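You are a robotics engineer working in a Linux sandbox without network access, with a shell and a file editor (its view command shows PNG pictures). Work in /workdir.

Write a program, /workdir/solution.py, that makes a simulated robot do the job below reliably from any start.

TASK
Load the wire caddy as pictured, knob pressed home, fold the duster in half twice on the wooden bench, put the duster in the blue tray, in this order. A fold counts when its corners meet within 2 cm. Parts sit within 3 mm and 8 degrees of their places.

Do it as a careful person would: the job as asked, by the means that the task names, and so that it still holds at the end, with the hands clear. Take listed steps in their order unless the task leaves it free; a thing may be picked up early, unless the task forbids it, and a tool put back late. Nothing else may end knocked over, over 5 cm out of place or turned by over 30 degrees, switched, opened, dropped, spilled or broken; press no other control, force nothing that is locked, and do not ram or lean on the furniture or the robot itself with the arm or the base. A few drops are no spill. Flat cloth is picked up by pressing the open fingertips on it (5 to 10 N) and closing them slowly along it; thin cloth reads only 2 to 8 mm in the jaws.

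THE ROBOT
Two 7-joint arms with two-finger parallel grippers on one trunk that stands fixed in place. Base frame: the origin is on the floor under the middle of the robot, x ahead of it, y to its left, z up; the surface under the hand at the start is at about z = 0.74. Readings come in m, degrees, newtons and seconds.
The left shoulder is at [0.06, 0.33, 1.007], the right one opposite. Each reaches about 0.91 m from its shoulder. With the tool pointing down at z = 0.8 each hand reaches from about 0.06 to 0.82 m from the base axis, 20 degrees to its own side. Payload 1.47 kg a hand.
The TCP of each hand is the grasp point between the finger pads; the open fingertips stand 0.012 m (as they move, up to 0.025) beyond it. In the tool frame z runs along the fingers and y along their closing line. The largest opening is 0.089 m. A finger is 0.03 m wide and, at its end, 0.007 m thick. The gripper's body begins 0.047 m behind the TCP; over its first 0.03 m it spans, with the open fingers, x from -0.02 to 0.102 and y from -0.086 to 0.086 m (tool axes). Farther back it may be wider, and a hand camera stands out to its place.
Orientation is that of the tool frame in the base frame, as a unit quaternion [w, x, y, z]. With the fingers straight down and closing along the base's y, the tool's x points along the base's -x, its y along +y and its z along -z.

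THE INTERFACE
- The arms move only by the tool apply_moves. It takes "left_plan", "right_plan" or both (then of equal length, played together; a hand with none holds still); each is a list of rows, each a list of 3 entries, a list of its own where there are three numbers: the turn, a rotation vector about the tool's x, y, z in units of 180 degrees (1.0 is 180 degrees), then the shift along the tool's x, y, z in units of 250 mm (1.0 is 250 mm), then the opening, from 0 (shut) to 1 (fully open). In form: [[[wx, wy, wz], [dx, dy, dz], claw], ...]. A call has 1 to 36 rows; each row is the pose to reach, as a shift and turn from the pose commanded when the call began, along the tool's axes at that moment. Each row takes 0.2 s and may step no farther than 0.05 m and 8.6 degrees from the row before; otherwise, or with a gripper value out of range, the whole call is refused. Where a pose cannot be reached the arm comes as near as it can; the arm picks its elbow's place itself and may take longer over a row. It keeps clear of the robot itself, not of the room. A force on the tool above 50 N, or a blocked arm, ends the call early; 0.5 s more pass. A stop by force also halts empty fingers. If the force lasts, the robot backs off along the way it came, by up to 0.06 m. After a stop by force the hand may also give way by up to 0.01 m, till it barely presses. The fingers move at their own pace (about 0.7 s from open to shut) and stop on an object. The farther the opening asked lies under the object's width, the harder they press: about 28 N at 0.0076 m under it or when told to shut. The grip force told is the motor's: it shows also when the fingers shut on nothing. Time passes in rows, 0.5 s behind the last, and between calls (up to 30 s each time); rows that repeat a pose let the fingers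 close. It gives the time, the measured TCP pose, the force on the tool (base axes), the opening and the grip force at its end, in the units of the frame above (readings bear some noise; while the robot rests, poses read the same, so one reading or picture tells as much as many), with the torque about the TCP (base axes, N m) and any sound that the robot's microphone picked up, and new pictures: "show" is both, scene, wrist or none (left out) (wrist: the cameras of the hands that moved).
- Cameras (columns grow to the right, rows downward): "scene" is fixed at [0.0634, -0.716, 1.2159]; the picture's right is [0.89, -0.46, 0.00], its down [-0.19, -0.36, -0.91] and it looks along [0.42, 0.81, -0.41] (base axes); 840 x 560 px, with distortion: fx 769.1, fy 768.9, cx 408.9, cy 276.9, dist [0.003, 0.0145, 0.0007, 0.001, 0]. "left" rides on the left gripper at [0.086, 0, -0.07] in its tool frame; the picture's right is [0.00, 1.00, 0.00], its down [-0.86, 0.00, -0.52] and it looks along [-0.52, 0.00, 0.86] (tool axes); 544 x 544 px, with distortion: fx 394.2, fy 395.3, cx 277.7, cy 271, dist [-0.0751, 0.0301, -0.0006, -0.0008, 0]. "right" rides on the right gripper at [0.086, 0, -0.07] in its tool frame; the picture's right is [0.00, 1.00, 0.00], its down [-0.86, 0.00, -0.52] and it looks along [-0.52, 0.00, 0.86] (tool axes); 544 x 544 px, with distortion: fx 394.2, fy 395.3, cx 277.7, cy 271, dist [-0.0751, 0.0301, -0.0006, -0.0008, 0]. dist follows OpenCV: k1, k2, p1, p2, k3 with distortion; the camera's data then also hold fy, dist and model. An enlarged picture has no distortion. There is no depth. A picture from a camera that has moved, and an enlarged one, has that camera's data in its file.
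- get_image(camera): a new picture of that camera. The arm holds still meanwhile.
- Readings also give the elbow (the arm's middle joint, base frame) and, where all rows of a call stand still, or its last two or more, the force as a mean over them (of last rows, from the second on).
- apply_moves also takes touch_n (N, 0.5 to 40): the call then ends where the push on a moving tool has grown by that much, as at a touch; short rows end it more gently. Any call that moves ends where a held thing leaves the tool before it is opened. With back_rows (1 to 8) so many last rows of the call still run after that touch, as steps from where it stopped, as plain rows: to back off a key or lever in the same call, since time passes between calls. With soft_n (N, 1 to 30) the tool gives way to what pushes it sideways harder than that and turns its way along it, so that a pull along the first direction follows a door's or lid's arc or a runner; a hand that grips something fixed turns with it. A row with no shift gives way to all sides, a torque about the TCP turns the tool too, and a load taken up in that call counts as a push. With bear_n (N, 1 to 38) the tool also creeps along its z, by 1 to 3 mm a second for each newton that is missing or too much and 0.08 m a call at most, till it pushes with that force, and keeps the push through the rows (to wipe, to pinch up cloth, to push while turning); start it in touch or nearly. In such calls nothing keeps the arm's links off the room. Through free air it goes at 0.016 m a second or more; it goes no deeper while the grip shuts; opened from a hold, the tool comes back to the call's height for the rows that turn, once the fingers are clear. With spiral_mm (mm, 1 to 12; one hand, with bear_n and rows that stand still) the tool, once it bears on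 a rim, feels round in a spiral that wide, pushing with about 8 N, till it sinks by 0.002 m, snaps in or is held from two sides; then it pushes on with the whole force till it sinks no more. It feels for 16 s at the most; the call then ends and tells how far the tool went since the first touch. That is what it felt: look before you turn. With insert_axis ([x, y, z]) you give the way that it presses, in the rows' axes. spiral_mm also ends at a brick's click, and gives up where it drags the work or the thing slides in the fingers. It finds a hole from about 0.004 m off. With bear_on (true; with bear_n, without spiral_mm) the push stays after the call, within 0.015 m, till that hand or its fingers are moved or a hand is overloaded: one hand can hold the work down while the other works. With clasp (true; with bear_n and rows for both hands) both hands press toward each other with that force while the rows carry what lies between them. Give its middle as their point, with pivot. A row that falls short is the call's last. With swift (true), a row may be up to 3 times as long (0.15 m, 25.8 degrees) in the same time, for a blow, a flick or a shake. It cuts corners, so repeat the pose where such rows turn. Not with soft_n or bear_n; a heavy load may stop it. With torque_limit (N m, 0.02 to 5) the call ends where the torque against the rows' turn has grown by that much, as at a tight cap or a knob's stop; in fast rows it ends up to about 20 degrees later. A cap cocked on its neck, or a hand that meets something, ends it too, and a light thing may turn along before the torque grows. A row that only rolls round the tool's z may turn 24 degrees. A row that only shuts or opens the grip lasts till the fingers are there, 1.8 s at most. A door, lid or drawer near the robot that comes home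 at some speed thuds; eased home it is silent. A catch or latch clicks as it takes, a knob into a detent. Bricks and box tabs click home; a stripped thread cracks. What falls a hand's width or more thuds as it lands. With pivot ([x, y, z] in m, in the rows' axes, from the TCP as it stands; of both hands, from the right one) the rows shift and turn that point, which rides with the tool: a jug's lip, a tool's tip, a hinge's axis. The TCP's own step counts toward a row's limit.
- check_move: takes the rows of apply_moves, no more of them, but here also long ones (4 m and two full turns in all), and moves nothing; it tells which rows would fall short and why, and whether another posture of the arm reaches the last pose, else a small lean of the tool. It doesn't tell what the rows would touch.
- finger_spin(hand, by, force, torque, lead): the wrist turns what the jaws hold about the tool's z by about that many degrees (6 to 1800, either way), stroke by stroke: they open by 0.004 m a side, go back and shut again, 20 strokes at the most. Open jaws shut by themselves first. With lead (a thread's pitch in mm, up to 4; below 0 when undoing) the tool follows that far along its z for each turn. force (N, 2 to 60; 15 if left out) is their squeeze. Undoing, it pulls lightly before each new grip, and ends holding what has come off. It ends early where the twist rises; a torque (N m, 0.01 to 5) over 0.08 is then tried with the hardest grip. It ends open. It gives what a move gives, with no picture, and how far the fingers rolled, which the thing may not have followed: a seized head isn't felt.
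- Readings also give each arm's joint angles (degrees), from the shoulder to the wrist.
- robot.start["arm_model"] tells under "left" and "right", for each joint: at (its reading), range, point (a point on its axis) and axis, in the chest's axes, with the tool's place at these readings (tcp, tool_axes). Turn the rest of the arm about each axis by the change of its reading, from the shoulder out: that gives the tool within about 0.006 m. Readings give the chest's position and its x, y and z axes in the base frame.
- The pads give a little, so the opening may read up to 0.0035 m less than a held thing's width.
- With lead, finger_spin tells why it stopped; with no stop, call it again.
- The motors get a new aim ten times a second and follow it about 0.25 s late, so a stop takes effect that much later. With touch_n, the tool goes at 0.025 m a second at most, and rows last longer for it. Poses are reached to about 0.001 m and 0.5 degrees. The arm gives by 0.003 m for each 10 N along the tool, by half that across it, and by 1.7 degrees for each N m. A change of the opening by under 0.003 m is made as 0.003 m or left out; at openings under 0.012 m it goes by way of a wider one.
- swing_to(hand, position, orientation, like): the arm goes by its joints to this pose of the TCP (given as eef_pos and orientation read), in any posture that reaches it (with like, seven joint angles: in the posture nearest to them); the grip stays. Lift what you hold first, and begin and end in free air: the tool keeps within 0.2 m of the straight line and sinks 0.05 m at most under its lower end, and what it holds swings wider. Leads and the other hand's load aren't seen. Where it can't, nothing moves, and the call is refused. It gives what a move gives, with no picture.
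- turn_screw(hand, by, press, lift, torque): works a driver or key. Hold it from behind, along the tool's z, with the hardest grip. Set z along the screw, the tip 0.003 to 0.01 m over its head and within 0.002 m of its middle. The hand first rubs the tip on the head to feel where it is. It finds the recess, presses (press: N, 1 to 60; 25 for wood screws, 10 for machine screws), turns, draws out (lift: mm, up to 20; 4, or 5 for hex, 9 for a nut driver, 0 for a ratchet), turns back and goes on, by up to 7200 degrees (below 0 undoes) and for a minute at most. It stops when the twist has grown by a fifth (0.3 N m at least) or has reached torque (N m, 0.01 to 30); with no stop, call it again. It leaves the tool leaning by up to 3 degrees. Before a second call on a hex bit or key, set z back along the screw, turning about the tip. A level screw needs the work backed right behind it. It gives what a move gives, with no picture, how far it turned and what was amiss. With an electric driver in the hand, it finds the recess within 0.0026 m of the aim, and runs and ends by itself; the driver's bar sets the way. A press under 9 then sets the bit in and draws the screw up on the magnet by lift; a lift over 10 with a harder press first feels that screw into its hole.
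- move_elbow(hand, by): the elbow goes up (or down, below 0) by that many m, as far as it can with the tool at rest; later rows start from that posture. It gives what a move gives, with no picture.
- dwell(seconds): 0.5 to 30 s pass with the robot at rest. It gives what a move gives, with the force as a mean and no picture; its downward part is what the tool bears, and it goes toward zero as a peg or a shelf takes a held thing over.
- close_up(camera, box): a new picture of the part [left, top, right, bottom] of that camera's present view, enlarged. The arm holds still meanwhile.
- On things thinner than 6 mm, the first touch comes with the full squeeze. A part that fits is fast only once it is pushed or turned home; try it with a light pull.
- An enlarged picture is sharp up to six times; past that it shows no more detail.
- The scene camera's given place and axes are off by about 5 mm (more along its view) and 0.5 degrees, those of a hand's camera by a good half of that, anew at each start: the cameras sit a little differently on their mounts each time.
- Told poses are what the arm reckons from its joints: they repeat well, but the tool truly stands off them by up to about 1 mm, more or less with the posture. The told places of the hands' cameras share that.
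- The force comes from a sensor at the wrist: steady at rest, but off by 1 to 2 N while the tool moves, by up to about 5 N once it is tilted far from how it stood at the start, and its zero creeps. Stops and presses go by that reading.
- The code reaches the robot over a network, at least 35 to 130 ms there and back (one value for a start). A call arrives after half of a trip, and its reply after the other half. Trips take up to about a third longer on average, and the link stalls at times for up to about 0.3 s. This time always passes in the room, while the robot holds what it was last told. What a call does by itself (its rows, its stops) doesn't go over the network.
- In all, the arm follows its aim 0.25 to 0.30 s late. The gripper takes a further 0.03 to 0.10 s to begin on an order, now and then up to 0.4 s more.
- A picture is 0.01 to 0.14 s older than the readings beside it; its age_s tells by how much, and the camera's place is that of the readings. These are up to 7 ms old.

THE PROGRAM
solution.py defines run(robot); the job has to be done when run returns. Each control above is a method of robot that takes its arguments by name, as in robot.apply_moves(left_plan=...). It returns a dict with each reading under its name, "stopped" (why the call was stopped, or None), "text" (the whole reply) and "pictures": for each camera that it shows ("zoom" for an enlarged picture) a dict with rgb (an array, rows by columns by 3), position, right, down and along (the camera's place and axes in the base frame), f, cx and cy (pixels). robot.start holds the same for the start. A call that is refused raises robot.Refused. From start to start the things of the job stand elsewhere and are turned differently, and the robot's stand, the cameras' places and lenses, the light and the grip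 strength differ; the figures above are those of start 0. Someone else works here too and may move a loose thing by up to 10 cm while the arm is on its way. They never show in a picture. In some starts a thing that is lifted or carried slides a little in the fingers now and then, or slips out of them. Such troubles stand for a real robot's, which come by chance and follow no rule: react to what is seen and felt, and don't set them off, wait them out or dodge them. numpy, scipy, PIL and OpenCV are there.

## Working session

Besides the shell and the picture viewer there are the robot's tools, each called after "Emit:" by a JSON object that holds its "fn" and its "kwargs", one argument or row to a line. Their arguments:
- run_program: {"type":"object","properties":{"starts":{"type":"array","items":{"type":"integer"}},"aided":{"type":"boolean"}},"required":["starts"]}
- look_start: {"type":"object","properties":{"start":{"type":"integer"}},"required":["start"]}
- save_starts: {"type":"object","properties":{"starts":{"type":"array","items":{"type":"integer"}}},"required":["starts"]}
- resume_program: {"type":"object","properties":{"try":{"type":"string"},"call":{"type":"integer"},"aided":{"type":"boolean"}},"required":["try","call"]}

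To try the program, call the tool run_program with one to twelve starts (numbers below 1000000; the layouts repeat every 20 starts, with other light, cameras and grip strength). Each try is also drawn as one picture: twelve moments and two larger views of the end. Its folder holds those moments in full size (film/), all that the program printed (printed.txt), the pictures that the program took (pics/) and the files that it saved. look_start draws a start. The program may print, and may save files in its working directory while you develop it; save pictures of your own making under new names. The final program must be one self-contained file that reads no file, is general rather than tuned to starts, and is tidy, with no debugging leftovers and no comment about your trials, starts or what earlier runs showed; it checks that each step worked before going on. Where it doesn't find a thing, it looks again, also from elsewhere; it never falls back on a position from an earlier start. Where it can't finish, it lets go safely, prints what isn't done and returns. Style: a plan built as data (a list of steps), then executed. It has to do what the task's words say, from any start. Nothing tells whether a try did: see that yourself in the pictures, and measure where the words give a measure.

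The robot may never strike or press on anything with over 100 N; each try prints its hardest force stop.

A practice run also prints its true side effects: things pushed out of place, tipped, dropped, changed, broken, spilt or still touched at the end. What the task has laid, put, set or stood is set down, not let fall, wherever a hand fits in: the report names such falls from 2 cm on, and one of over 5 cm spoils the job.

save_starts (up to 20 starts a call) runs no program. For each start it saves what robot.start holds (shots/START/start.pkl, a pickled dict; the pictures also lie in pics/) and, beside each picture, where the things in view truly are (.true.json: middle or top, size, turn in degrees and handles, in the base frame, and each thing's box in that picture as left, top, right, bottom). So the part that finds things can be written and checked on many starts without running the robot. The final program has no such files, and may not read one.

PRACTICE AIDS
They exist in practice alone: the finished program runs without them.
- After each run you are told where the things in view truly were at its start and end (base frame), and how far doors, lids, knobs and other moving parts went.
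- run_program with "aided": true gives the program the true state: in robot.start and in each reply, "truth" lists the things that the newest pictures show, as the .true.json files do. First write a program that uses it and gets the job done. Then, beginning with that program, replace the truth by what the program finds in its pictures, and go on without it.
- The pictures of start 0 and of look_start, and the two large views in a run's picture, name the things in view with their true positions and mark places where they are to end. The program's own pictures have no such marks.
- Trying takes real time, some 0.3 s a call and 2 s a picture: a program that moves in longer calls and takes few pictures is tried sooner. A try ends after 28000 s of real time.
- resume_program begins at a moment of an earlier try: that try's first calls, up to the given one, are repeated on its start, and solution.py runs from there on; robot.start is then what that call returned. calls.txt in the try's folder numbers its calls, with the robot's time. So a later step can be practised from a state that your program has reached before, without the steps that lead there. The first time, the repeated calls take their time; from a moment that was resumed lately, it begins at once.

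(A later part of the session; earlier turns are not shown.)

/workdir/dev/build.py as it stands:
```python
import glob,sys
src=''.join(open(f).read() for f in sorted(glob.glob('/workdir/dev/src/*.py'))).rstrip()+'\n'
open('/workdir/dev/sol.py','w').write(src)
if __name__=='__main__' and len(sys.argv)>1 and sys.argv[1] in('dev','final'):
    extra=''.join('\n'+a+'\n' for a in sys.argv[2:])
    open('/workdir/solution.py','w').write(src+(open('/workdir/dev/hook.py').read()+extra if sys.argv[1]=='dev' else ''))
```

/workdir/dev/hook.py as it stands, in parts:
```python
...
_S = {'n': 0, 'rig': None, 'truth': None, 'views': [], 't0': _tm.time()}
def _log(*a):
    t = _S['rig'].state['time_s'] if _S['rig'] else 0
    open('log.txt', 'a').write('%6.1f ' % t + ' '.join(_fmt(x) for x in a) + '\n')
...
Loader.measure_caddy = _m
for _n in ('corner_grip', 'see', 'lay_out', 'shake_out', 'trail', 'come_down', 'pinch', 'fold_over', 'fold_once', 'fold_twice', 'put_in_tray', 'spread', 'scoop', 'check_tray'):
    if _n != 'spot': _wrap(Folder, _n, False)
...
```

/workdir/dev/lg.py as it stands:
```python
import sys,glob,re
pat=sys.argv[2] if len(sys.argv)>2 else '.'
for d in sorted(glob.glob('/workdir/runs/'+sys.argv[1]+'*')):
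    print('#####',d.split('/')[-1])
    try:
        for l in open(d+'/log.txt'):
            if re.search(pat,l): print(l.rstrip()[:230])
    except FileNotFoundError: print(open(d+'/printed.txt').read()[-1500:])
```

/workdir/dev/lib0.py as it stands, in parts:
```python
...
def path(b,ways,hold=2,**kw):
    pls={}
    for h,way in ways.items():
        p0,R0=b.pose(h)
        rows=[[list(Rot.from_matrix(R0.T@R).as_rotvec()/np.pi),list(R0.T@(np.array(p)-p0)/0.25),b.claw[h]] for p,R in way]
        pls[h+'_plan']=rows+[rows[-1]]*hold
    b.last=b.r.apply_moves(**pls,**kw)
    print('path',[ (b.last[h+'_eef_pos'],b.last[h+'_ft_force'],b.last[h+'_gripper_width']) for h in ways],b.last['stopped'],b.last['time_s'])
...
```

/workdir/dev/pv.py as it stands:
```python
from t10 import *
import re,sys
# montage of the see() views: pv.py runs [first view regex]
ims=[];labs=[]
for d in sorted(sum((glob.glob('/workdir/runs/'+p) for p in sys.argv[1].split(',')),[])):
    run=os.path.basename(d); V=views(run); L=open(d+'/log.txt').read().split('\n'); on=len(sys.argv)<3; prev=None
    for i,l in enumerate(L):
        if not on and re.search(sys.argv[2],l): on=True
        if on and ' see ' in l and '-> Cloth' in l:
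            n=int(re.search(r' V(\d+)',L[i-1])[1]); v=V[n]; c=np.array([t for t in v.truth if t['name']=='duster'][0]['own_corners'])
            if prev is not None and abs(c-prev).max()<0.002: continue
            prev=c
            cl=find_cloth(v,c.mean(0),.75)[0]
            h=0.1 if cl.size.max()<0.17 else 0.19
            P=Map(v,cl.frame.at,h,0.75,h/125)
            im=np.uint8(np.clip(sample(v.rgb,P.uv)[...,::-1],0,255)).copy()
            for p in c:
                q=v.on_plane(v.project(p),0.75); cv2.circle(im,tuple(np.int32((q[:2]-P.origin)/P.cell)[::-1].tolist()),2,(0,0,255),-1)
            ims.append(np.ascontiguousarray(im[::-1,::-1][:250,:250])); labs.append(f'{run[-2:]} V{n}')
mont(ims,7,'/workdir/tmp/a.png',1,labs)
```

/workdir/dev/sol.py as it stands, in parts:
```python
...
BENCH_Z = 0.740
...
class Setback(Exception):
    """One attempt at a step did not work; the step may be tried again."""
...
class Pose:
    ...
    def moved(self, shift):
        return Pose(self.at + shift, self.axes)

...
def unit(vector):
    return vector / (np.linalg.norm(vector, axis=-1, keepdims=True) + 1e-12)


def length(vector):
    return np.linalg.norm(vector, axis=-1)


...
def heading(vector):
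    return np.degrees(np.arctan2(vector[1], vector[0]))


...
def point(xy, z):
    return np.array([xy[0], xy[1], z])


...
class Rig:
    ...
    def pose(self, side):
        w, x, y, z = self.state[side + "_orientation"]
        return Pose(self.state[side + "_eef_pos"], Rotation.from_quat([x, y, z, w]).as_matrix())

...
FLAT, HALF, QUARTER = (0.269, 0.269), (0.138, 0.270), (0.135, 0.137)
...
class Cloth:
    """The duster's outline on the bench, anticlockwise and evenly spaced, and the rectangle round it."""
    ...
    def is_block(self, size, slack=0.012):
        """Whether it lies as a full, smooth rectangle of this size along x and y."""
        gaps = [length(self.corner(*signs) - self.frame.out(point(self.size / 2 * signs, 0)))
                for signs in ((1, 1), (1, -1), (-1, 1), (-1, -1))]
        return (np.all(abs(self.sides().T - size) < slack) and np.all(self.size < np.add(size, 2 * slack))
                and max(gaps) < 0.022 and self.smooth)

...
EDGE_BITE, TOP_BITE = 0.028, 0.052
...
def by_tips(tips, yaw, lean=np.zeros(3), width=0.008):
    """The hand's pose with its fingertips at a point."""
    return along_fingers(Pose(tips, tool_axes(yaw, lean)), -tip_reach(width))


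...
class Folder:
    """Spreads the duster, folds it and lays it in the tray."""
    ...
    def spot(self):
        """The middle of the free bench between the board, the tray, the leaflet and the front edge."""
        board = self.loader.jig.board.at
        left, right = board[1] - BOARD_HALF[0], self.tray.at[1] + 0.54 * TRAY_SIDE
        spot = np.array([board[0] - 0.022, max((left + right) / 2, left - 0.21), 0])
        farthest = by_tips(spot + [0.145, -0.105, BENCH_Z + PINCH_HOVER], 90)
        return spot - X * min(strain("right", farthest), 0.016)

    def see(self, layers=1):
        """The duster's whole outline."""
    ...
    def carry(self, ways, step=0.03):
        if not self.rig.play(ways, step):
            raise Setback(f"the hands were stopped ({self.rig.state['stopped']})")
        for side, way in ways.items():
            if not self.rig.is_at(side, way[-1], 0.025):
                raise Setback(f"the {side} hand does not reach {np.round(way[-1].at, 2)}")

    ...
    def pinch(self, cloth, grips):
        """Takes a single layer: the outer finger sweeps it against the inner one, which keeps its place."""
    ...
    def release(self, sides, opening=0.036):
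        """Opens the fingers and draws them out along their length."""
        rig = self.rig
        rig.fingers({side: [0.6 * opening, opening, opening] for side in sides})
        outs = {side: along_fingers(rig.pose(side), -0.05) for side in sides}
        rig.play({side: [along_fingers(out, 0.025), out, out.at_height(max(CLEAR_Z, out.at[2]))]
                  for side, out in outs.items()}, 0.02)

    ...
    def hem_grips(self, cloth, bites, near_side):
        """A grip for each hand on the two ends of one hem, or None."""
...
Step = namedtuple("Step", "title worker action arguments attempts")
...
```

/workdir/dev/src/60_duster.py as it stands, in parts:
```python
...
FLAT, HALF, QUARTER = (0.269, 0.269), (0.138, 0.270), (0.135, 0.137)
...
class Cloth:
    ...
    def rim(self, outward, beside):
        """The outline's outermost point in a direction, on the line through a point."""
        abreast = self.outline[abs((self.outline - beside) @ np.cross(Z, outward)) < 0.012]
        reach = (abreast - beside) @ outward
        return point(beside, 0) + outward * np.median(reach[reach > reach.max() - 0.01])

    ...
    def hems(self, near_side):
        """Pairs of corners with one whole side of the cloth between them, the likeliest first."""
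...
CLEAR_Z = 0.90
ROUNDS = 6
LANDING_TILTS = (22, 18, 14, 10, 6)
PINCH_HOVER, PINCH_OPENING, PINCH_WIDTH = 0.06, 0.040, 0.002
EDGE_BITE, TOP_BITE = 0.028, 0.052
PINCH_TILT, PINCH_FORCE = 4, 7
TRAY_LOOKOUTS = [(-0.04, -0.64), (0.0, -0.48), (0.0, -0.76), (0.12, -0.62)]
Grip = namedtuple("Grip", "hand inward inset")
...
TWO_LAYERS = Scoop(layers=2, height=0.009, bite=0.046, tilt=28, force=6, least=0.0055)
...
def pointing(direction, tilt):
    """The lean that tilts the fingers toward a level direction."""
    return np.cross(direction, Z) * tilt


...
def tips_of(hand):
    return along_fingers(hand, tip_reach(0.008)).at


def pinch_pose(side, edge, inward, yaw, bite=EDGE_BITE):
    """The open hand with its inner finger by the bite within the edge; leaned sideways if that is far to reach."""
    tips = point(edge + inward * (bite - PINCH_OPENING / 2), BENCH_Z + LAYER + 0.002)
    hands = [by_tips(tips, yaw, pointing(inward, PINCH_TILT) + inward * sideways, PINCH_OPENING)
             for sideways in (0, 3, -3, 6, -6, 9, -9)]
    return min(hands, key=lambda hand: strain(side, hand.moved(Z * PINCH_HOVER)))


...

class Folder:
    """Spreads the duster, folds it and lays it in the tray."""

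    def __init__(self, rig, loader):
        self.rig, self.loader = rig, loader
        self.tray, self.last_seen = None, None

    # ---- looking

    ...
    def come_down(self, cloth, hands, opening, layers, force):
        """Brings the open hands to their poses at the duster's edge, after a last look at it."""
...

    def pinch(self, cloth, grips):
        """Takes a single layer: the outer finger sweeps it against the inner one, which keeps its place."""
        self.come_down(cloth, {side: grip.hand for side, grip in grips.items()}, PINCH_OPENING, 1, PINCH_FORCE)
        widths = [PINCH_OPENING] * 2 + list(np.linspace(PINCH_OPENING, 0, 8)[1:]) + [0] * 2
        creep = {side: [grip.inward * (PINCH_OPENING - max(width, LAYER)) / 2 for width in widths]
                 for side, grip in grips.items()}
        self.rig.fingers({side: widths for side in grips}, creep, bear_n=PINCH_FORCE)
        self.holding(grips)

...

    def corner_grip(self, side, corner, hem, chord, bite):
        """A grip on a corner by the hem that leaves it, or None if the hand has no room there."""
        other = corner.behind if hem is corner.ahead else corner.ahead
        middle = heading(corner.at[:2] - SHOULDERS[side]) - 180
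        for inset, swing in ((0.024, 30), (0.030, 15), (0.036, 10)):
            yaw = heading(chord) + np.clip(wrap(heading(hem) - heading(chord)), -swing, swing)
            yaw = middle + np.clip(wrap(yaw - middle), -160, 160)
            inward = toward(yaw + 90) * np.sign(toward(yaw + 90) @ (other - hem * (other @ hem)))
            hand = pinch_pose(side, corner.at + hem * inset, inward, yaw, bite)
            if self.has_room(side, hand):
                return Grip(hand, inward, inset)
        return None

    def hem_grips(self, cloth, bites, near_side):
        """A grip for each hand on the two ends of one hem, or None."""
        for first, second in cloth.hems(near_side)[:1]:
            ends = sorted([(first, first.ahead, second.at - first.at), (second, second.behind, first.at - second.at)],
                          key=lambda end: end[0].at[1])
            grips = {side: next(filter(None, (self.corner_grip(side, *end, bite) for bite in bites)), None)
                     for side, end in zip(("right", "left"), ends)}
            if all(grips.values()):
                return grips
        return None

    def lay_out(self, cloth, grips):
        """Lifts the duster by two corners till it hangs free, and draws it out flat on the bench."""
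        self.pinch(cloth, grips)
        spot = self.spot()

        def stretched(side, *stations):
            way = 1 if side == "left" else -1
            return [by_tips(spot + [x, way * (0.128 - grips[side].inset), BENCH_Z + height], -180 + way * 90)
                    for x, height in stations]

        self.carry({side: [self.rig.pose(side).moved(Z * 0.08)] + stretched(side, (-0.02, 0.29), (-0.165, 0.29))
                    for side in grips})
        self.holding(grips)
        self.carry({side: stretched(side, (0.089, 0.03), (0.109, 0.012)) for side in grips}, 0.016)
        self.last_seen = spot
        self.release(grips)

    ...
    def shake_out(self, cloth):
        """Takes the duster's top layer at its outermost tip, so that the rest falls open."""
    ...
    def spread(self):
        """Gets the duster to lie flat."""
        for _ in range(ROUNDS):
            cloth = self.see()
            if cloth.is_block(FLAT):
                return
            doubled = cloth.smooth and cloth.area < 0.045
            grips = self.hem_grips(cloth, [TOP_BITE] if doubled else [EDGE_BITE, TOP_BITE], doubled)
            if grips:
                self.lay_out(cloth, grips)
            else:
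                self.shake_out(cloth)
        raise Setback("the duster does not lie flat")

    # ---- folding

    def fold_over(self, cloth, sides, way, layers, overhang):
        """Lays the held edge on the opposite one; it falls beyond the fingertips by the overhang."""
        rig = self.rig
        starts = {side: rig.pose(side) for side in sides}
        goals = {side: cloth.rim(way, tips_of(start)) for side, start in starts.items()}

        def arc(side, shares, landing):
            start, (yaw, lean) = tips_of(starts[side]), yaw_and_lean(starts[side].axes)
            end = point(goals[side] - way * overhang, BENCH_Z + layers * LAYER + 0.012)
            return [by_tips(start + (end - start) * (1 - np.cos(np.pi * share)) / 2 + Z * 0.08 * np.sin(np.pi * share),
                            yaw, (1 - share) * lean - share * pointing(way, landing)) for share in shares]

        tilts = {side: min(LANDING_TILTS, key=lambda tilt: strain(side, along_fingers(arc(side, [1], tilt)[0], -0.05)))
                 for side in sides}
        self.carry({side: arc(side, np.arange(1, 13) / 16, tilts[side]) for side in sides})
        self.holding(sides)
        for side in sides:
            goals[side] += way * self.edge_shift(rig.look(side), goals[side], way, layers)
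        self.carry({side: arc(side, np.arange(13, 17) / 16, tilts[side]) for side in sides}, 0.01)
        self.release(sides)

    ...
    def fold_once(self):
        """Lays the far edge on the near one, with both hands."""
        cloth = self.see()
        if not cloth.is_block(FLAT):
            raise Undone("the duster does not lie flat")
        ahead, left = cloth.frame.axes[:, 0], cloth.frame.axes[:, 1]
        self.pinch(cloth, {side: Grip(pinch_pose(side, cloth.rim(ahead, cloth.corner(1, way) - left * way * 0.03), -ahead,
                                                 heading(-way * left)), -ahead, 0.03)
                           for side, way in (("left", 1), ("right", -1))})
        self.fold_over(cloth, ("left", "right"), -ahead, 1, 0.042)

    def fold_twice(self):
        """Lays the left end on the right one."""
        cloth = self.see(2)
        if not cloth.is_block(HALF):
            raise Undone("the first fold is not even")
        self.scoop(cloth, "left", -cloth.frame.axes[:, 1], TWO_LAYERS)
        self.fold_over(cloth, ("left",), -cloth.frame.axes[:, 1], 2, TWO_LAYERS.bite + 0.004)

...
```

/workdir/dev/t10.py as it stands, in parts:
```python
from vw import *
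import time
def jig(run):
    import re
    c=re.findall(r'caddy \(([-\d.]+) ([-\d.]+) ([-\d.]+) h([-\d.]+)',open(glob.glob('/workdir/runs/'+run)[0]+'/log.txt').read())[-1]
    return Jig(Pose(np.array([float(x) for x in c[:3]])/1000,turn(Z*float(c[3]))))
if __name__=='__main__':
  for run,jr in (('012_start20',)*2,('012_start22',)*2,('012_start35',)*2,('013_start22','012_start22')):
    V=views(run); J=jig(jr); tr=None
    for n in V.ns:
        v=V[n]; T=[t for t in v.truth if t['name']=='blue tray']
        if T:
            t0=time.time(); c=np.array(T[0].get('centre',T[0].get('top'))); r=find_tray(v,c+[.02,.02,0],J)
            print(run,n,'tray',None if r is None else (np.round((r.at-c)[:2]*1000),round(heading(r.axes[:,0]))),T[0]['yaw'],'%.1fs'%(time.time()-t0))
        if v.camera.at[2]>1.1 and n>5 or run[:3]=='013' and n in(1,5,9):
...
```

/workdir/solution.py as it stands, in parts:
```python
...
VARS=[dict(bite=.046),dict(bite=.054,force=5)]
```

View /workdir/tmp/a.png

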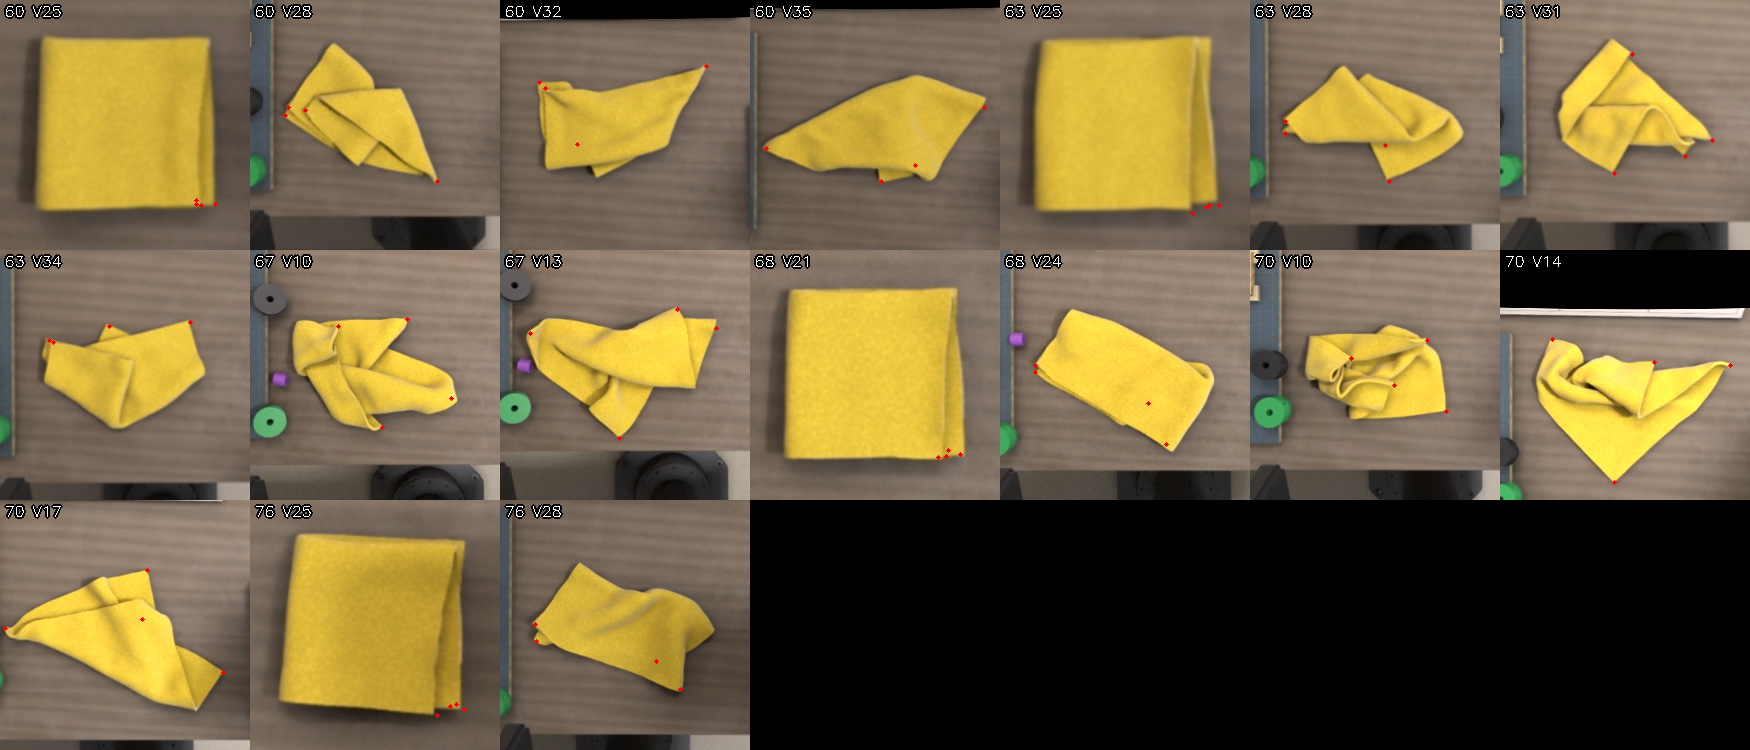

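```bash
cd /workdir/dev; cat > x_m3.py <<'E'
PATHS={'P0':([(-0.165,0.29)],[(0.089,0.03)],0.016),
'P1':([(-0.19,0.29),(-0.19,0.215)],[(-0.10,0.215),(0.089,0.03)],0.016),
'P2':([(-0.185,0.29),(-0.185,0.255)],[(-0.095,0.225),(0.089,0.03)],0.016),
'P3':([(-0.165,0.29),(-0.165,0.262)],[(-0.09,0.225),(0.089,0.03)],0.044)}
def lay(self,cloth,grips,name):
    self.pinch(cloth, grips); spot=self.spot(); a,b,step=PATHS[name]
    def stretched(side,*stations):
        way = 1 if side == "left" else -1
        return [by_tips(spot + [x, way * (0.128 - grips[side].inset), BENCH_Z + height], -180 + way * 90) for x, height in stations]
    self.carry({side: [self.rig.pose(side).moved(Z * 0.08)] + stretched(side, (-0.02, 0.29), *a) for side in grips})
    self.carry({side: stretched(side, *b, (0.109, 0.012)) for side in grips}, step)
    self.last_seen = spot; self.release(grips)
def trials(self):
    k=int(self.rig.mounts['left'].at[0]*1e6)%3; V=['P1','P2','P3']; V=V[k:]+V[:k]
    cloth=self.see()
    for name in [V[0],'P0',V[1],'P0',V[2]]:
        grips=self.hem_grips(cloth,[EDGE_BITE,TOP_BITE],False)
        if not grips: break
        lay(self,cloth,grips,name); cloth=self.see()
        c=np.array([t for t in _S['truth'] if t['name']=='duster'][0]['own_corners'])
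        open('res.txt','a').write('%s %s flat=%s\n'%(name,np.int32(np.round((c-self.spot()-Z*.74)*1000)).tolist(),cloth.is_block(FLAT)))
_hems=Cloth.hems
Cloth.hems=lambda self,near: sorted(_hems(self,near)[:3],key=lambda p:-(p[0].at[0]+p[1].at[0])) if self.area>0.05 else _hems(self,near)
Folder.trials=trials
PLAN=PLAN[:1]+[Step('trials','folder','trials',(),2)]
E
python3 build.py dev "$(cat x_m3.py)"
```

```text
(no output)
```

Emit:
{"fn": "run_program", "kwargs": {
  "starts": [69,76,60,63,64,68],
  "aided": true
}}

```text
start 69: the program ran to its end; ended at 216 s after 83 calls; force stops 0; side effects: none; picture: runs/019_start69/film.png
truly, at the start (base frame, m): wire reel middle [0.437, 0.402, 0.763], turned -177.0 degrees; wire reel middle [0.458, 0.211, 0.763], turned -90.0 degrees; wire reel middle [0.366, 0.177, 0.763], turned 5.0 degrees; wire reel middle [0.458, 0.295, 0.763], turned -90.0 degrees; wire reel middle [0.523, 0.179, 0.763], turned 102.0 degrees; wire reel middle [0.33, 0.297, 0.76], turned 25.0 degrees; top bar middle [0.519, 0.317, 0.758], turned -90.0 degrees; knob middle [0.505, 0.422, 0.759], turned 176.0 degrees; duster middle [0.51, 0.001, 0.758], its own corners [[0.45, 0.015, 0.743], [0.492, -0.067, 0.743], [0.603, -0.081, 0.743], [0.531, 0.15, 0.746]], 44% lying open; wooden bench top [0.695, 0.015, 0.74], turned -90.0 degrees; blue tray top [0.436, -0.348, 0.744], turned -90.0 degrees; wire caddy board middle [0.49, 0.295, 0.748], turned -90.0 degrees; wire caddy middle [0.595, 0.295, 0.793], turned -90.0 degrees; blue tray middle [0.436, -0.348, 0.752], turned -90.0 degrees; red plug middle [0.569, 0.476, 0.746], turned -1.0 degrees; wire caddy leaflet middle [0.773, -0.01, 0.873], turned -90.0 degrees
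truly, at the end (base frame, m): wire reel middle [0.437, 0.402, 0.763], turned -177.0 degrees; wire reel middle [0.458, 0.211, 0.763], turned -90.0 degrees; wire reel middle [0.366, 0.177, 0.763], turned 5.0 degrees; wire reel middle [0.458, 0.295, 0.763], turned -90.0 degrees; wire reel middle [0.523, 0.179, 0.763], turned 102.0 degrees; wire reel middle [0.33, 0.297, 0.76], turned 25.0 degrees; top bar middle [0.519, 0.317, 0.758], turned -90.0 degrees; knob middle [0.505, 0.422, 0.759], turned 176.0 degrees; duster middle [0.486, -0.041, 0.745], its own corners [[0.337, 0.072, 0.749], [0.405, -0.163, 0.743], [0.609, -0.157, 0.748], [0.602, 0.098, 0.745]], 93% lying open; wooden bench top [0.695, 0.015, 0.74], turned -90.0 degrees; blue tray top [0.436, -0.348, 0.744], turned -90.0 degrees; blue tray middle [0.436, -0.348, 0.752], turned -90.0 degrees; wire caddy leaflet middle [0.773, -0.01, 0.873], turned -90.0 degrees
The caddy is loaded, and the duster lies folded in the tray.

start 76: the program ran to its end; ended at 206 s after 81 calls; force stops 0; side effects: none; picture: runs/019_start76/film.png
truly, at the start (base frame, m): wire reel middle [0.413, 0.399, 0.763], turned 27.0 degrees; wire reel middle [0.408, 0.211, 0.763], turned -90.0 degrees; wire reel middle [0.296, 0.421, 0.763], turned 31.0 degrees; wire reel middle [0.408, 0.295, 0.763], turned -90.0 degrees; wire reel middle [0.299, 0.178, 0.763], turned 179.0 degrees; wire reel middle [0.304, 0.275, 0.763], turned 57.0 degrees; top bar middle [0.469, 0.317, 0.758], turned -90.0 degrees; knob middle [0.469, 0.187, 0.759], turned -90.0 degrees; duster middle [0.46, 0.001, 0.758], its own corners [[0.4, 0.015, 0.743], [0.442, -0.067, 0.743], [0.553, -0.081, 0.743], [0.481, 0.15, 0.746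]], 44% lying open; wooden bench top [0.645, 0.015, 0.74], turned -90.0 degrees; red plug middle [0.519, 0.476, 0.746], turned -1.0 degrees; red plug middle [0.561, 0.476, 0.746], turned -179.0 degrees; black plug middle [0.594, 0.476, 0.746], turned -1.0 degrees; wire caddy middle [0.545, 0.295, 0.793], turned -90.0 degrees; red lead middle [0.54, 0.558, 0.743]; wire caddy board middle [0.44, 0.295, 0.748], turned -90.0 degrees
truly, at the end (base frame, m): wire reel middle [0.413, 0.399, 0.763], turned 27.0 degrees; wire reel middle [0.408, 0.211, 0.763], turned -90.0 degrees; wire reel middle [0.296, 0.421, 0.763], turned 31.0 degrees; wire reel middle [0.408, 0.295, 0.763], turned -90.0 degrees; wire reel middle [0.299, 0.178, 0.763], turned 179.0 degrees; wire reel middle [0.304, 0.275, 0.763], turned 57.0 degrees; top bar middle [0.469, 0.317, 0.758], turned -90.0 degrees; knob middle [0.469, 0.187, 0.759], turned -90.0 degrees; duster middle [0.416, -0.053, 0.743], its own corners [[0.283, 0.081, 0.749], [0.29, -0.186, 0.749], [0.552, -0.181, 0.745], [0.549, 0.078, 0.748]], 99% lying open; wooden bench top [0.645, 0.015, 0.74], turned -90.0 degrees; blue tray top [0.404, -0.377, 0.744], turned -90.0 degrees; blue tray middle [0.404, -0.377, 0.752], turned -90.0 degrees; wire caddy leaflet middle [0.717, 0.006, 0.873], turned -91.0 degrees
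The caddy is loaded, and the duster lies folded in the tray.

start 60: the program ran to its end; ended at 209 s after 81 calls; force stops 0; side effects: none; picture: runs/019_start60/film.png
truly, at the start (base frame, m): wire reel middle [0.408, 0.529, 0.763], turned -90.0 degrees; wire reel middle [0.424, 0.344, 0.763], turned -171.0 degrees; wire reel middle [0.281, 0.517, 0.76], turned -162.0 degrees; wire reel middle [0.398, 0.469, 0.763], turned -6.0 degrees; wire reel middle [0.321, 0.338, 0.763], turned 103.0 degrees; wire reel middle [0.328, 0.445, 0.763], turned -90.0 degrees; top bar middle [0.469, 0.467, 0.758], turned -90.0 degrees; knob middle [0.355, 0.397, 0.759], turned -98.0 degrees; duster middle [0.46, 0.151, 0.758], its own corners [[0.4, 0.165, 0.743], [0.442, 0.083, 0.743], [0.553, 0.069, 0.743], [0.481, 0.3, 0.746]], 44% lying open; wooden bench top [0.645, 0.165, 0.74], turned -90.0 degrees; blue tray top [0.39, -0.197, 0.744], turned -88.0 degrees; wire caddy board middle [0.44, 0.445, 0.748], turned -90.0 degrees; wire caddy middle [0.545, 0.445, 0.793], turned -90.0 degrees; red plug middle [0.519, 0.626, 0.746], turned -1.0 degrees; blue tray middle [0.39, -0.197, 0.752], turned -88.0 degrees; red plug middle [0.561, 0.626, 0.746], turned -179.0 degrees
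truly, at the end (base frame, m): wire reel middle [0.408, 0.529, 0.763], turned -90.0 degrees; wire reel middle [0.424, 0.344, 0.763], turned -171.0 degrees; wire reel middle [0.281, 0.517, 0.76], turned -162.0 degrees; wire reel middle [0.398, 0.469, 0.763], turned -6.0 degrees; wire reel middle [0.321, 0.338, 0.763], turned 103.0 degrees; wire reel middle [0.328, 0.445, 0.763], turned -90.0 degrees; top bar middle [0.469, 0.467, 0.758], turned -90.0 degrees; knob middle [0.355, 0.397, 0.759], turned -98.0 degrees; duster middle [0.421, 0.115, 0.743], its own corners [[0.296, 0.253, 0.75], [0.288, -0.014, 0.75], [0.551, -0.018, 0.744], [0.555, 0.245, 0.745]], 100% lying open; blue tray top [0.39, -0.197, 0.744], turned -88.0 degrees; blue tray middle [0.39, -0.197, 0.752], turned -88.0 degrees
The caddy is loaded, and the duster lies folded in the tray.

start 63: the program ran to its end; ended at 215 s after 81 calls; force stops 0; side effects: none; picture: runs/019_start63/film.png
truly, at the start (base frame, m): wire reel middle [0.463, 0.492, 0.763], turned 175.0 degrees; wire reel middle [0.508, 0.311, 0.763], turned -90.0 degrees; wire reel middle [0.379, 0.516, 0.759], turned 121.0 degrees; wire reel middle [0.508, 0.395, 0.763], turned -90.0 degrees; wire reel middle [0.432, 0.283, 0.763], turned -178.0 degrees; wire reel middle [0.381, 0.372, 0.76], turned 90.0 degrees; top bar middle [0.569, 0.417, 0.758], turned -90.0 degrees; knob middle [0.381, 0.433, 0.75], turned -89.0 degrees; duster middle [0.56, 0.101, 0.758], its own corners [[0.5, 0.115, 0.743], [0.542, 0.033, 0.743], [0.653, 0.019, 0.743], [0.581, 0.25, 0.746]], 44% lying open; wooden bench top [0.745, 0.115, 0.74], turned -90.0 degrees; blue tray top [0.481, -0.267, 0.744], turned -93.0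 degrees; wire caddy board middle [0.54, 0.395, 0.748], turned -90.0 degrees; wire caddy middle [0.645, 0.395, 0.793], turned -90.0 degrees; red plug middle [0.619, 0.576, 0.746], turned -1.0 degrees
truly, at the end (base frame, m): wire reel middle [0.463, 0.492, 0.763], turned 175.0 degrees; wire reel middle [0.508, 0.311, 0.763], turned -90.0 degrees; wire reel middle [0.379, 0.516, 0.759], turned 121.0 degrees; wire reel middle [0.508, 0.395, 0.763], turned -90.0 degrees; wire reel middle [0.432, 0.283, 0.763], turned -178.0 degrees; wire reel middle [0.381, 0.372, 0.76], turned 90.0 degrees; top bar middle [0.569, 0.417, 0.758], turned -90.0 degrees; knob middle [0.381, 0.433, 0.75], turned -89.0 degrees; duster middle [0.512, 0.051, 0.743], its own corners [[0.377, 0.181, 0.75], [0.387, -0.087, 0.75], [0.647, -0.072, 0.748], [0.64, 0.186, 0.749]], 100% lying open; wooden bench top [0.745, 0.115, 0.74], turned -90.0 degrees; blue tray top [0.481, -0.267, 0.744], turned -93.0 degrees; blue tray middle [0.481, -0.267, 0.752], turned -93.0 degrees
The caddy is loaded, and the duster lies folded in the tray.

start 64: the program ran to its end; ended at 205 s after 84 calls; force stops 0; side effects: none; picture: runs/019_start64/film.png
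truly, at the start (base frame, m): wire reel middle [0.436, 0.418, 0.763], turned -5.0 degrees; wire reel middle [0.477, 0.221, 0.763], turned -101.0 degrees; wire reel middle [0.347, 0.419, 0.763], turned 162.0 degrees; wire reel middle [0.458, 0.345, 0.763], turned -90.0 degrees; wire reel middle [0.354, 0.275, 0.763], turned 32.0 degrees; wire reel middle [0.378, 0.345, 0.763], turned -90.0 degrees; top bar middle [0.528, 0.438, 0.758], turned 96.0 degrees; knob middle [0.37, 0.19, 0.75], turned -174.0 degrees; duster middle [0.51, 0.051, 0.758], its own corners [[0.45, 0.065, 0.743], [0.492, -0.017, 0.743], [0.603, -0.031, 0.743], [0.531, 0.2, 0.746]], 44% lying open; wooden bench top [0.695, 0.065, 0.74], turned -90.0 degrees; blue tray top [0.434, -0.298, 0.744], turned -89.0 degrees; wire caddy leaflet middle [0.771, 0.066, 0.873], turned -89.0 degrees; red plug middle [0.569, 0.526, 0.746], turned -1.0 degrees; wire caddy board middle [0.49, 0.345, 0.748], turned -90.0 degrees; blue tray middle [0.434, -0.298, 0.752], turned -89.0 degrees; red plug middle [0.611, 0.526, 0.746], turned -179.0 degrees
truly, at the end (base frame, m): wire reel middle [0.436, 0.418, 0.763], turned -5.0 degrees; wire reel middle [0.477, 0.221, 0.763], turned -101.0 degrees; wire reel middle [0.347, 0.419, 0.763], turned 162.0 degrees; wire reel middle [0.458, 0.345, 0.763], turned -90.0 degrees; wire reel middle [0.354, 0.275, 0.763], turned 32.0 degrees; wire reel middle [0.378, 0.345, 0.763], turned -90.0 degrees; top bar middle [0.528, 0.438, 0.758], turned 96.0 degrees; knob middle [0.37, 0.19, 0.75], turned -174.0 degrees; duster middle [0.468, 0.016, 0.743], its own corners [[0.337, 0.15, 0.75], [0.34, -0.118, 0.751], [0.6, -0.114, 0.748], [0.601, 0.143, 0.749]], 100% lying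 open; wooden bench top [0.695, 0.065, 0.74], turned -90.0 degrees; blue tray top [0.434, -0.298, 0.744], turned -89.0 degrees; blue tray middle [0.434, -0.298, 0.752], turned -89.0 degrees; wire caddy leaflet middle [0.771, 0.066, 0.873], turned -89.0 degrees
The caddy is loaded, and the duster lies folded in the tray.

start 68: the program ran to its end; ended at 218 s after 81 calls; force stops 0; side effects: none; picture: runs/019_start68/film.png
truly, at the start (base frame, m): wire reel middle [0.434, 0.523, 0.763], turned 167.0 degrees; wire reel middle [0.458, 0.361, 0.763], turned -90.0 degrees; wire reel middle [0.361, 0.521, 0.763], turned -57.0 degrees; wire reel middle [0.417, 0.437, 0.763], turned 59.0 degrees; wire reel middle [0.351, 0.323, 0.763], turned -3.0 degrees; wire reel middle [0.346, 0.447, 0.763], turned 24.0 degrees; top bar middle [0.519, 0.467, 0.758], turned -90.0 degrees; knob middle [0.499, 0.3, 0.75], turned 0.0 degrees; duster middle [0.51, 0.151, 0.758], its own corners [[0.45, 0.165, 0.743], [0.492, 0.083, 0.743], [0.603, 0.069, 0.743], [0.531, 0.3, 0.746]], 44% lying open; wooden bench top [0.695, 0.165, 0.74], turned -90.0 degrees; blue tray top [0.442, -0.215, 0.744], turned -101.0 degrees; wire caddy board middle [0.49, 0.445, 0.748], turned -90.0 degrees; wire caddy middle [0.595, 0.445, 0.793], turned -90.0 degrees; red plug middle [0.569, 0.626, 0.746], turned -1.0 degrees; red plug middle [0.611, 0.626, 0.746], turned -179.0 degrees; wire caddy leaflet middle [0.756, 0.18, 0.873], turned -89.0 degrees
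truly, at the end (base frame, m): wire reel middle [0.434, 0.523, 0.763], turned 167.0 degrees; wire reel middle [0.458, 0.361, 0.763], turned -90.0 degrees; wire reel middle [0.361, 0.521, 0.763], turned -57.0 degrees; wire reel middle [0.417, 0.437, 0.763], turned 59.0 degrees; wire reel middle [0.351, 0.323, 0.763], turned -3.0 degrees; wire reel middle [0.346, 0.447, 0.763], turned 24.0 degrees; top bar middle [0.519, 0.467, 0.758], turned -90.0 degrees; knob middle [0.499, 0.3, 0.75], turned 0.0 degrees; duster middle [0.469, 0.11, 0.743], its own corners [[0.34, 0.246, 0.75], [0.336, -0.022, 0.743], [0.602, -0.022, 0.746], [0.606, 0.238, 0.743]], 99% lying open; wooden bench top [0.695, 0.165, 0.74], turned -90.0 degrees; blue tray top [0.442, -0.215, 0.744], turned -101.0 degrees; blue tray middle [0.442, -0.215, 0.752], turned -101.0 degrees; wire caddy leaflet middle [0.756, 0.18, 0.873], turned -89.0 degrees
The caddy is loaded, and the duster lies folded in the tray.
```

```bash
tail -n 9 /workdir/runs/019*/res.txt; cd /workdir/dev; python3 lg.py 019 'FAILED|CRASH'
```

```text
==> /workdir/runs/019_start60/res.txt <==
P1 [[-131, 131, 10], [-125, -135, 10], [133, -129, 6], [131, 126, 8]] flat=True
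P0 [[-110, 135, 10], [-115, -130, 10], [145, -131, 8], [144, 130, 10]] flat=True
P2 [[-129, 135, 10], [-128, -132, 11], [135, -131, 6], [135, 129, 8]] flat=True
P0 [[-96, 135, 10], [-113, -130, 10], [149, -137, 3], [146, 127, 7]] flat=False
P3 [[-121, 137, 10], [-129, -130, 10], [134, -134, 4], [138, 129, 5]] flat=True

==> /workdir/runs/019_start63/res.txt <==
P1 [[-130, 118, 10], [-73, -120, 4], [147, -130, 4], [130, 128, 8]] flat=False
P0 [[-107, 138, 11], [-122, -127, 10], [136, -137, 7], [142, 126, 7]] flat=False
P2 [[-132, 133, 10], [-131, -133, 10], [129, -131, 10], [131, 128, 9]] flat=True
P0 [[-110, 133, 10], [-123, -133, 10], [139, -137, 8], [144, 124, 8]] flat=True
P3 [[-140, 125, 10], [-130, -143, 10], [130, -128, 8], [123, 130, 9]] flat=True

==> /workdir/runs/019_start64/res.txt <==
P1 [[-128, 140, 9], [-128, -127, 10], [130, -127, 7], [135, 129, 8]] flat=True
P0 [[-114, 133, 10], [-124, -132, 11], [136, -133, 8], [137, 129, 6]] flat=True
P2 [[-129, 138, 10], [-130, -129, 11], [132, -128, 7], [134, 131, 9]] flat=True
P0 [[-110, 137, 10], [-124, -128, 11], [136, -134, 8], [144, 128, 9]] flat=True
P3 [[-131, 136, 10], [-128, -132, 11], [132, -128, 8], [133, 129, 9]] flat=True

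==> /workdir/runs/019_start68/res.txt <==
P2 [[-131, 140, 11], [-113, -103, 3], [131, -125, 5], [134, 131, 4]] flat=False
P0 [[-119, 140, 10], [-88, -110, 3], [137, -128, 7], [140, 135, 4]] flat=False
P3 [[-127, 140, 10], [-132, -128, 3], [132, -128, 7], [136, 131, 4]] flat=True
P0 [[-106, 139, 11], [-108, -128, 3], [151, -127, 5], [155, 132, 4]] flat=True
P1 [[-129, 141, 10], [-133, -127, 3], [133, -127, 6], [137, 133, 3]] flat=True

==> /workdir/runs/019_start69/res.txt <==
P2 [[-131, 135, 11], [-131, -132, 3], [131, -127, 8], [133, 129, 8]] flat=True
P0 [[-116, 129, 11], [-103, -137, 3], [158, -124, 5], [147, 134, 7]] flat=True
P3 [[-131, 113, 10], [-96, -151, 3], [108, -130, 3], [135, 129, 4]] flat=False
P0 [[-131, 108, 9], [-56, -123, 3], [122, -121, 3], [134, 134, 4]] flat=False
P1 [[-131, 107, 9], [-63, -128, 3], [141, -122, 8], [134, 133, 5]] flat=False

==> /workdir/runs/019_start76/res.txt <==
P3 [[-140, 117, 10], [-117, -121, 3], [137, -131, 5], [122, 124, 8]] flat=False
P0 [[-110, 133, 10], [-105, -133, 9], [149, -126, 5], [121, 131, 7]] flat=False
P1 [[-133, 132, 9], [-129, -135, 9], [132, -131, 7], [131, 126, 9]] flat=True
P0 [[-137, 129, 9], [-129, -138, 9], [133, -131, 7], [129, 128, 8]] flat=True
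P2 [[-135, 130, 9], [-128, -137, 9], [134, -132, 5], [131, 127, 8]] flat=True
##### 019_start60
##### 019_start63
##### 019_start64
##### 019_start68
##### 019_start69
##### 019_start76
```

```bash
cd /workdir/dev; python3 pv.py '019_start6[389],019_start76' 'pinch ->'
```

```text
(no output)
```

View /workdir/tmp/a.png

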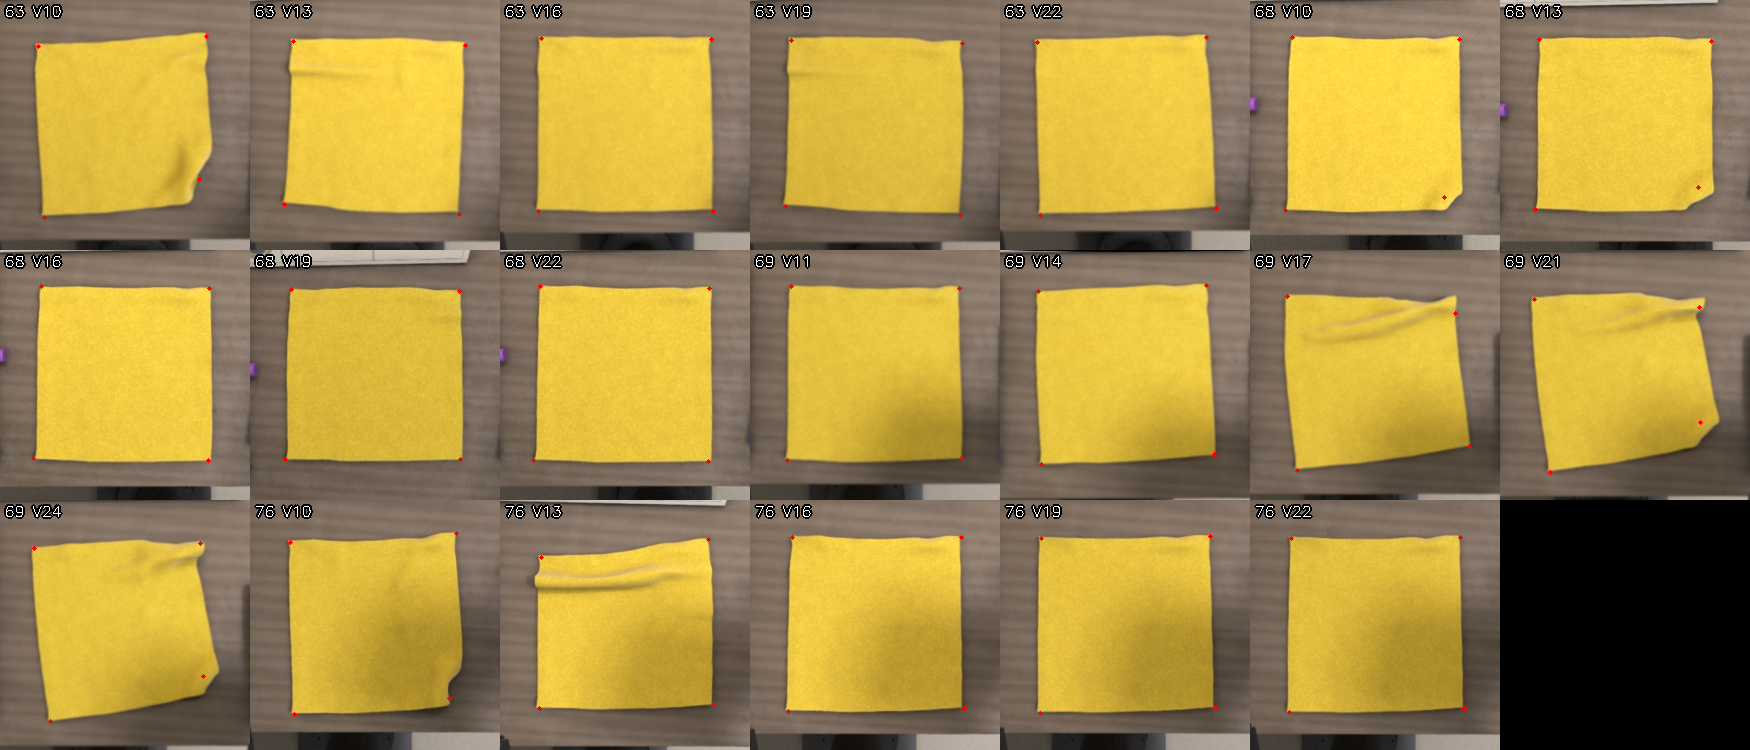

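```bash
cd /workdir/dev; python3 - <<'E'
p='src/60_duster.py'; s=open(p).read()
def rep(a,b):
    global s
    assert s.count(a)==1,(s.count(a),a); s=s.replace(a,b)
rep('''stretched(side, (-0.02, 0.29), (-0.165, 0.29))
                    for side in grips})''','''stretched(side, *LIFTING) for side in grips})''')
rep('stretched(side, (0.089, 0.03), (0.109, 0.012))','stretched(side, *DRAWING)')
rep('ROUNDS = 6\n','''ROUNDS = 6
LIFTING = [(-0.02, 0.29), (-0.185, 0.29), (-0.185, 0.253)]
DRAWING = [(-0.095, 0.223), (0.089, 0.03), (0.109, 0.012)]
SKEW = 0.004
''')
a=s.index('    def hem_grips('); b=s.index('    def lay_out(')
s=s[:a]+'''    def take_hem(self, cloth, hem, bites):
        """Lays the duster out by the two ends of a hem, if both hands have room there."""
        right, left = sorted(hem, key=lambda corner: corner.at[1])
        ends = {"right": (right, left.at - right.at), "left": (left, right.at - left.at)}
        grips = {side: next(filter(None, (self.corner_grip(side, corner, corner is hem[0], chord, bite)
                                          for bite in bites)), None) for side, (corner, chord) in ends.items()}
        if all(grips.values()):
            self.lay_out(cloth, grips)
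        return all(grips.values())

    def drag(self, cloth, hem):
        """Draws a hem's right corner some way toward its place, with whichever hand can take it."""
        corner = min(hem, key=lambda corner: corner.at[1])
        way = self.spot() + [0.08, -0.14, 0] - corner.at
        for side, forward in product(("right", "left"), (True, False)) if length(way) > 0.03 else ():
            grip = self.corner_grip(side, corner, forward, corner.ahead if forward else corner.behind, EDGE_BITE)
            if grip is not None:
                self.pinch(cloth, {side: grip})
                start = self.rig.pose(side)
                end = start.moved(unit(way) * min(length(way), 0.08))
                self.carry({side: [start.moved(Z * 0.012), end.moved(Z * 0.012), end.moved(Z * 0.004)]}, 0.02)
                self.release([side])
                return True
        return False

'''+s[b:]
rep('''    def corner_grip(self, side, corner, hem, chord, bite):
        """A grip on a corner by the hem that leaves it, or None if the hand has no room there."""
        other = corner.behind if hem is corner.ahead else corner.ahead
''','''    def corner_grip(self, side, corner, forward, chord, bite):
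        """A grip on a corner by one of the hems that leave it, or None if the hand has no room there."""
        hem, other = (corner.ahead, corner.behind) if forward else (corner.behind, corner.ahead)
''')
a=s.index('        for _ in range(ROUNDS):'); b=s.index('        raise Setback("the duster does not lie flat")\n\n    # ---- folding')
s=s[:a]+'''        for turn_number in range(ROUNDS):
            cloth = self.see()
            if cloth.is_block(FLAT):
                return
            doubled = cloth.smooth and cloth.area < 0.045
            stubborn = cloth.area > 0.055 and turn_number % 3 == 2
            if not any(not doubled and (self.take_hem(cloth, hem, [EDGE_BITE]) or self.drag(cloth, hem))
                       or self.take_hem(cloth, hem, [TOP_BITE] if doubled else [EDGE_BITE, TOP_BITE])
                       for hem in cloth.hems(doubled or stubborn)[:2]):
                self.shake_out(cloth)
'''+s[b:]
rep('''    def fold_over(self, cloth, sides, way, layers, overhang):
        """Lays the held edge on the opposite one; it falls beyond the fingertips by the overhang."""
        rig = self.rig
        starts = {side: rig.pose(side) for side in sides}
        goals = {side: cloth.rim(way, tips_of(start)) for side, start in starts.items()}
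''','''    def fold_over(self, cloth, sides, way, layers, overhang, skew=0.0):
        """Lays the held edge on the opposite one; it falls beyond the fingertips by the overhang."""
        rig = self.rig
        starts = {side: rig.pose(side) for side in sides}
        goals = {side: cloth.rim(way, tips_of(start)) + np.cross(Z, way) * skew for side, start in starts.items()}
''')
rep('-ahead, 1, 0.042)','-ahead, 1, 0.042, SKEW)')
rep('''        """Lays the left end on the right one."""
        cloth = self.see(2)
''','''        """Lays the left end on the right one; an uneven earlier attempt is opened first."""
        cloth = self.see(2)
        if cloth.size[0] < 0.16 and cloth.size[1] < 0.21:
            self.unfold(cloth)
            cloth = self.see(2)
''')
rep('''    def fold_twice(self):''','''    def unfold(self, cloth):
        """Takes the upper half near its end, and lays it back to the left."""
        ahead, left = cloth.frame.axes[:, 0], cloth.frame.axes[:, 1]
        crease = cloth.rim(left, cloth.frame.at)
        hand = pinch_pose("left", cloth.rim(-left, cloth.frame.at), left, heading(-ahead), TOP_BITE + 0.012)
        self.pinch(cloth, {"left": Grip(hand, left, 0)}, 3)
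        start = tips_of(self.rig.pose("left"))
        end = point(2 * crease - start, BENCH_Z + 0.02)
        self.carry({"left": [arc_pose(start, end, heading(-ahead), pointing(left, PINCH_TILT), pointing(-left, 22), share)
                             for share in np.arange(1, 17) / 16]})
        self.last_seen = crease
        self.release(["left"])

    def fold_twice(self):''')
rep('''            return [by_tips(start + (end - start) * (1 - np.cos(np.pi * share)) / 2 + Z * 0.08 * np.sin(np.pi * share),
                            yaw, (1 - share) * lean - share * pointing(way, landing)) for share in shares]
''','''            return [arc_pose(start, end, yaw, lean, pointing(-way, landing), share) for share in shares]
''')
rep('''class Folder:''','''def arc_pose(start, end, yaw, first_lean, last_lean, share):
    """The hand part of the way along the arch that its fingertips follow in a fold."""
    tips = start + (end - start) * (1 - np.cos(np.pi * share)) / 2 + Z * 0.08 * np.sin(np.pi * share)
    return by_tips(tips, yaw, (1 - share) * first_lean + share * last_lean)


class Folder:''')
rep('''    def pinch(self, cloth, grips):
        """Takes a single layer: the outer finger sweeps it against the inner one, which keeps its place."""
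        self.come_down(cloth, {side: grip.hand for side, grip in grips.items()}, PINCH_OPENING, 1, PINCH_FORCE)''',
'''    def pinch(self, cloth, grips, layers=1):
        """Takes the cloth: the outer finger sweeps it against the inner one, which keeps its place."""
        self.come_down(cloth, {side: grip.hand for side, grip in grips.items()}, PINCH_OPENING, layers, PINCH_FORCE)''')
open(p,'w').write(s)
p='hook.py'; s=open(p).read()
rep("'shake_out', ","'shake_out', 'drag', 'unfold', ")
open(p,'w').write(s)
E
cat > x_m2.py <<'E'
ROUNDS=4
def note(self):
    c=self.see(3); c.is_block(QUARTER)
def vary(self):
    global TWO_LAYERS
    k=int(self.rig.mounts['left'].at[0]*1e6)%len(VARS); TWO_LAYERS=TWO_LAYERS._replace(**VARS[k]); _log('VARIANT',str(VARS[k]))
Folder.note=note; Folder.vary=vary
one=lambda s,n=2: s._replace(attempts=n)
PLAN=PLAN[:1]+[Step('vary','folder','vary',(),1)]+[one(s) for s in PLAN[10:13]]+[Step('again','folder','fold_twice',(),1)]+[one(s,1) for s in PLAN[13:]]
E
python3 build.py dev "$(cat x_m2.py)" "VARS=[dict(bite=.046),dict(bite=.039)]"; python3 -c "
import sys; sys.path.insert(0,'/workdir'); import solution"
```

```text
(no output)
```

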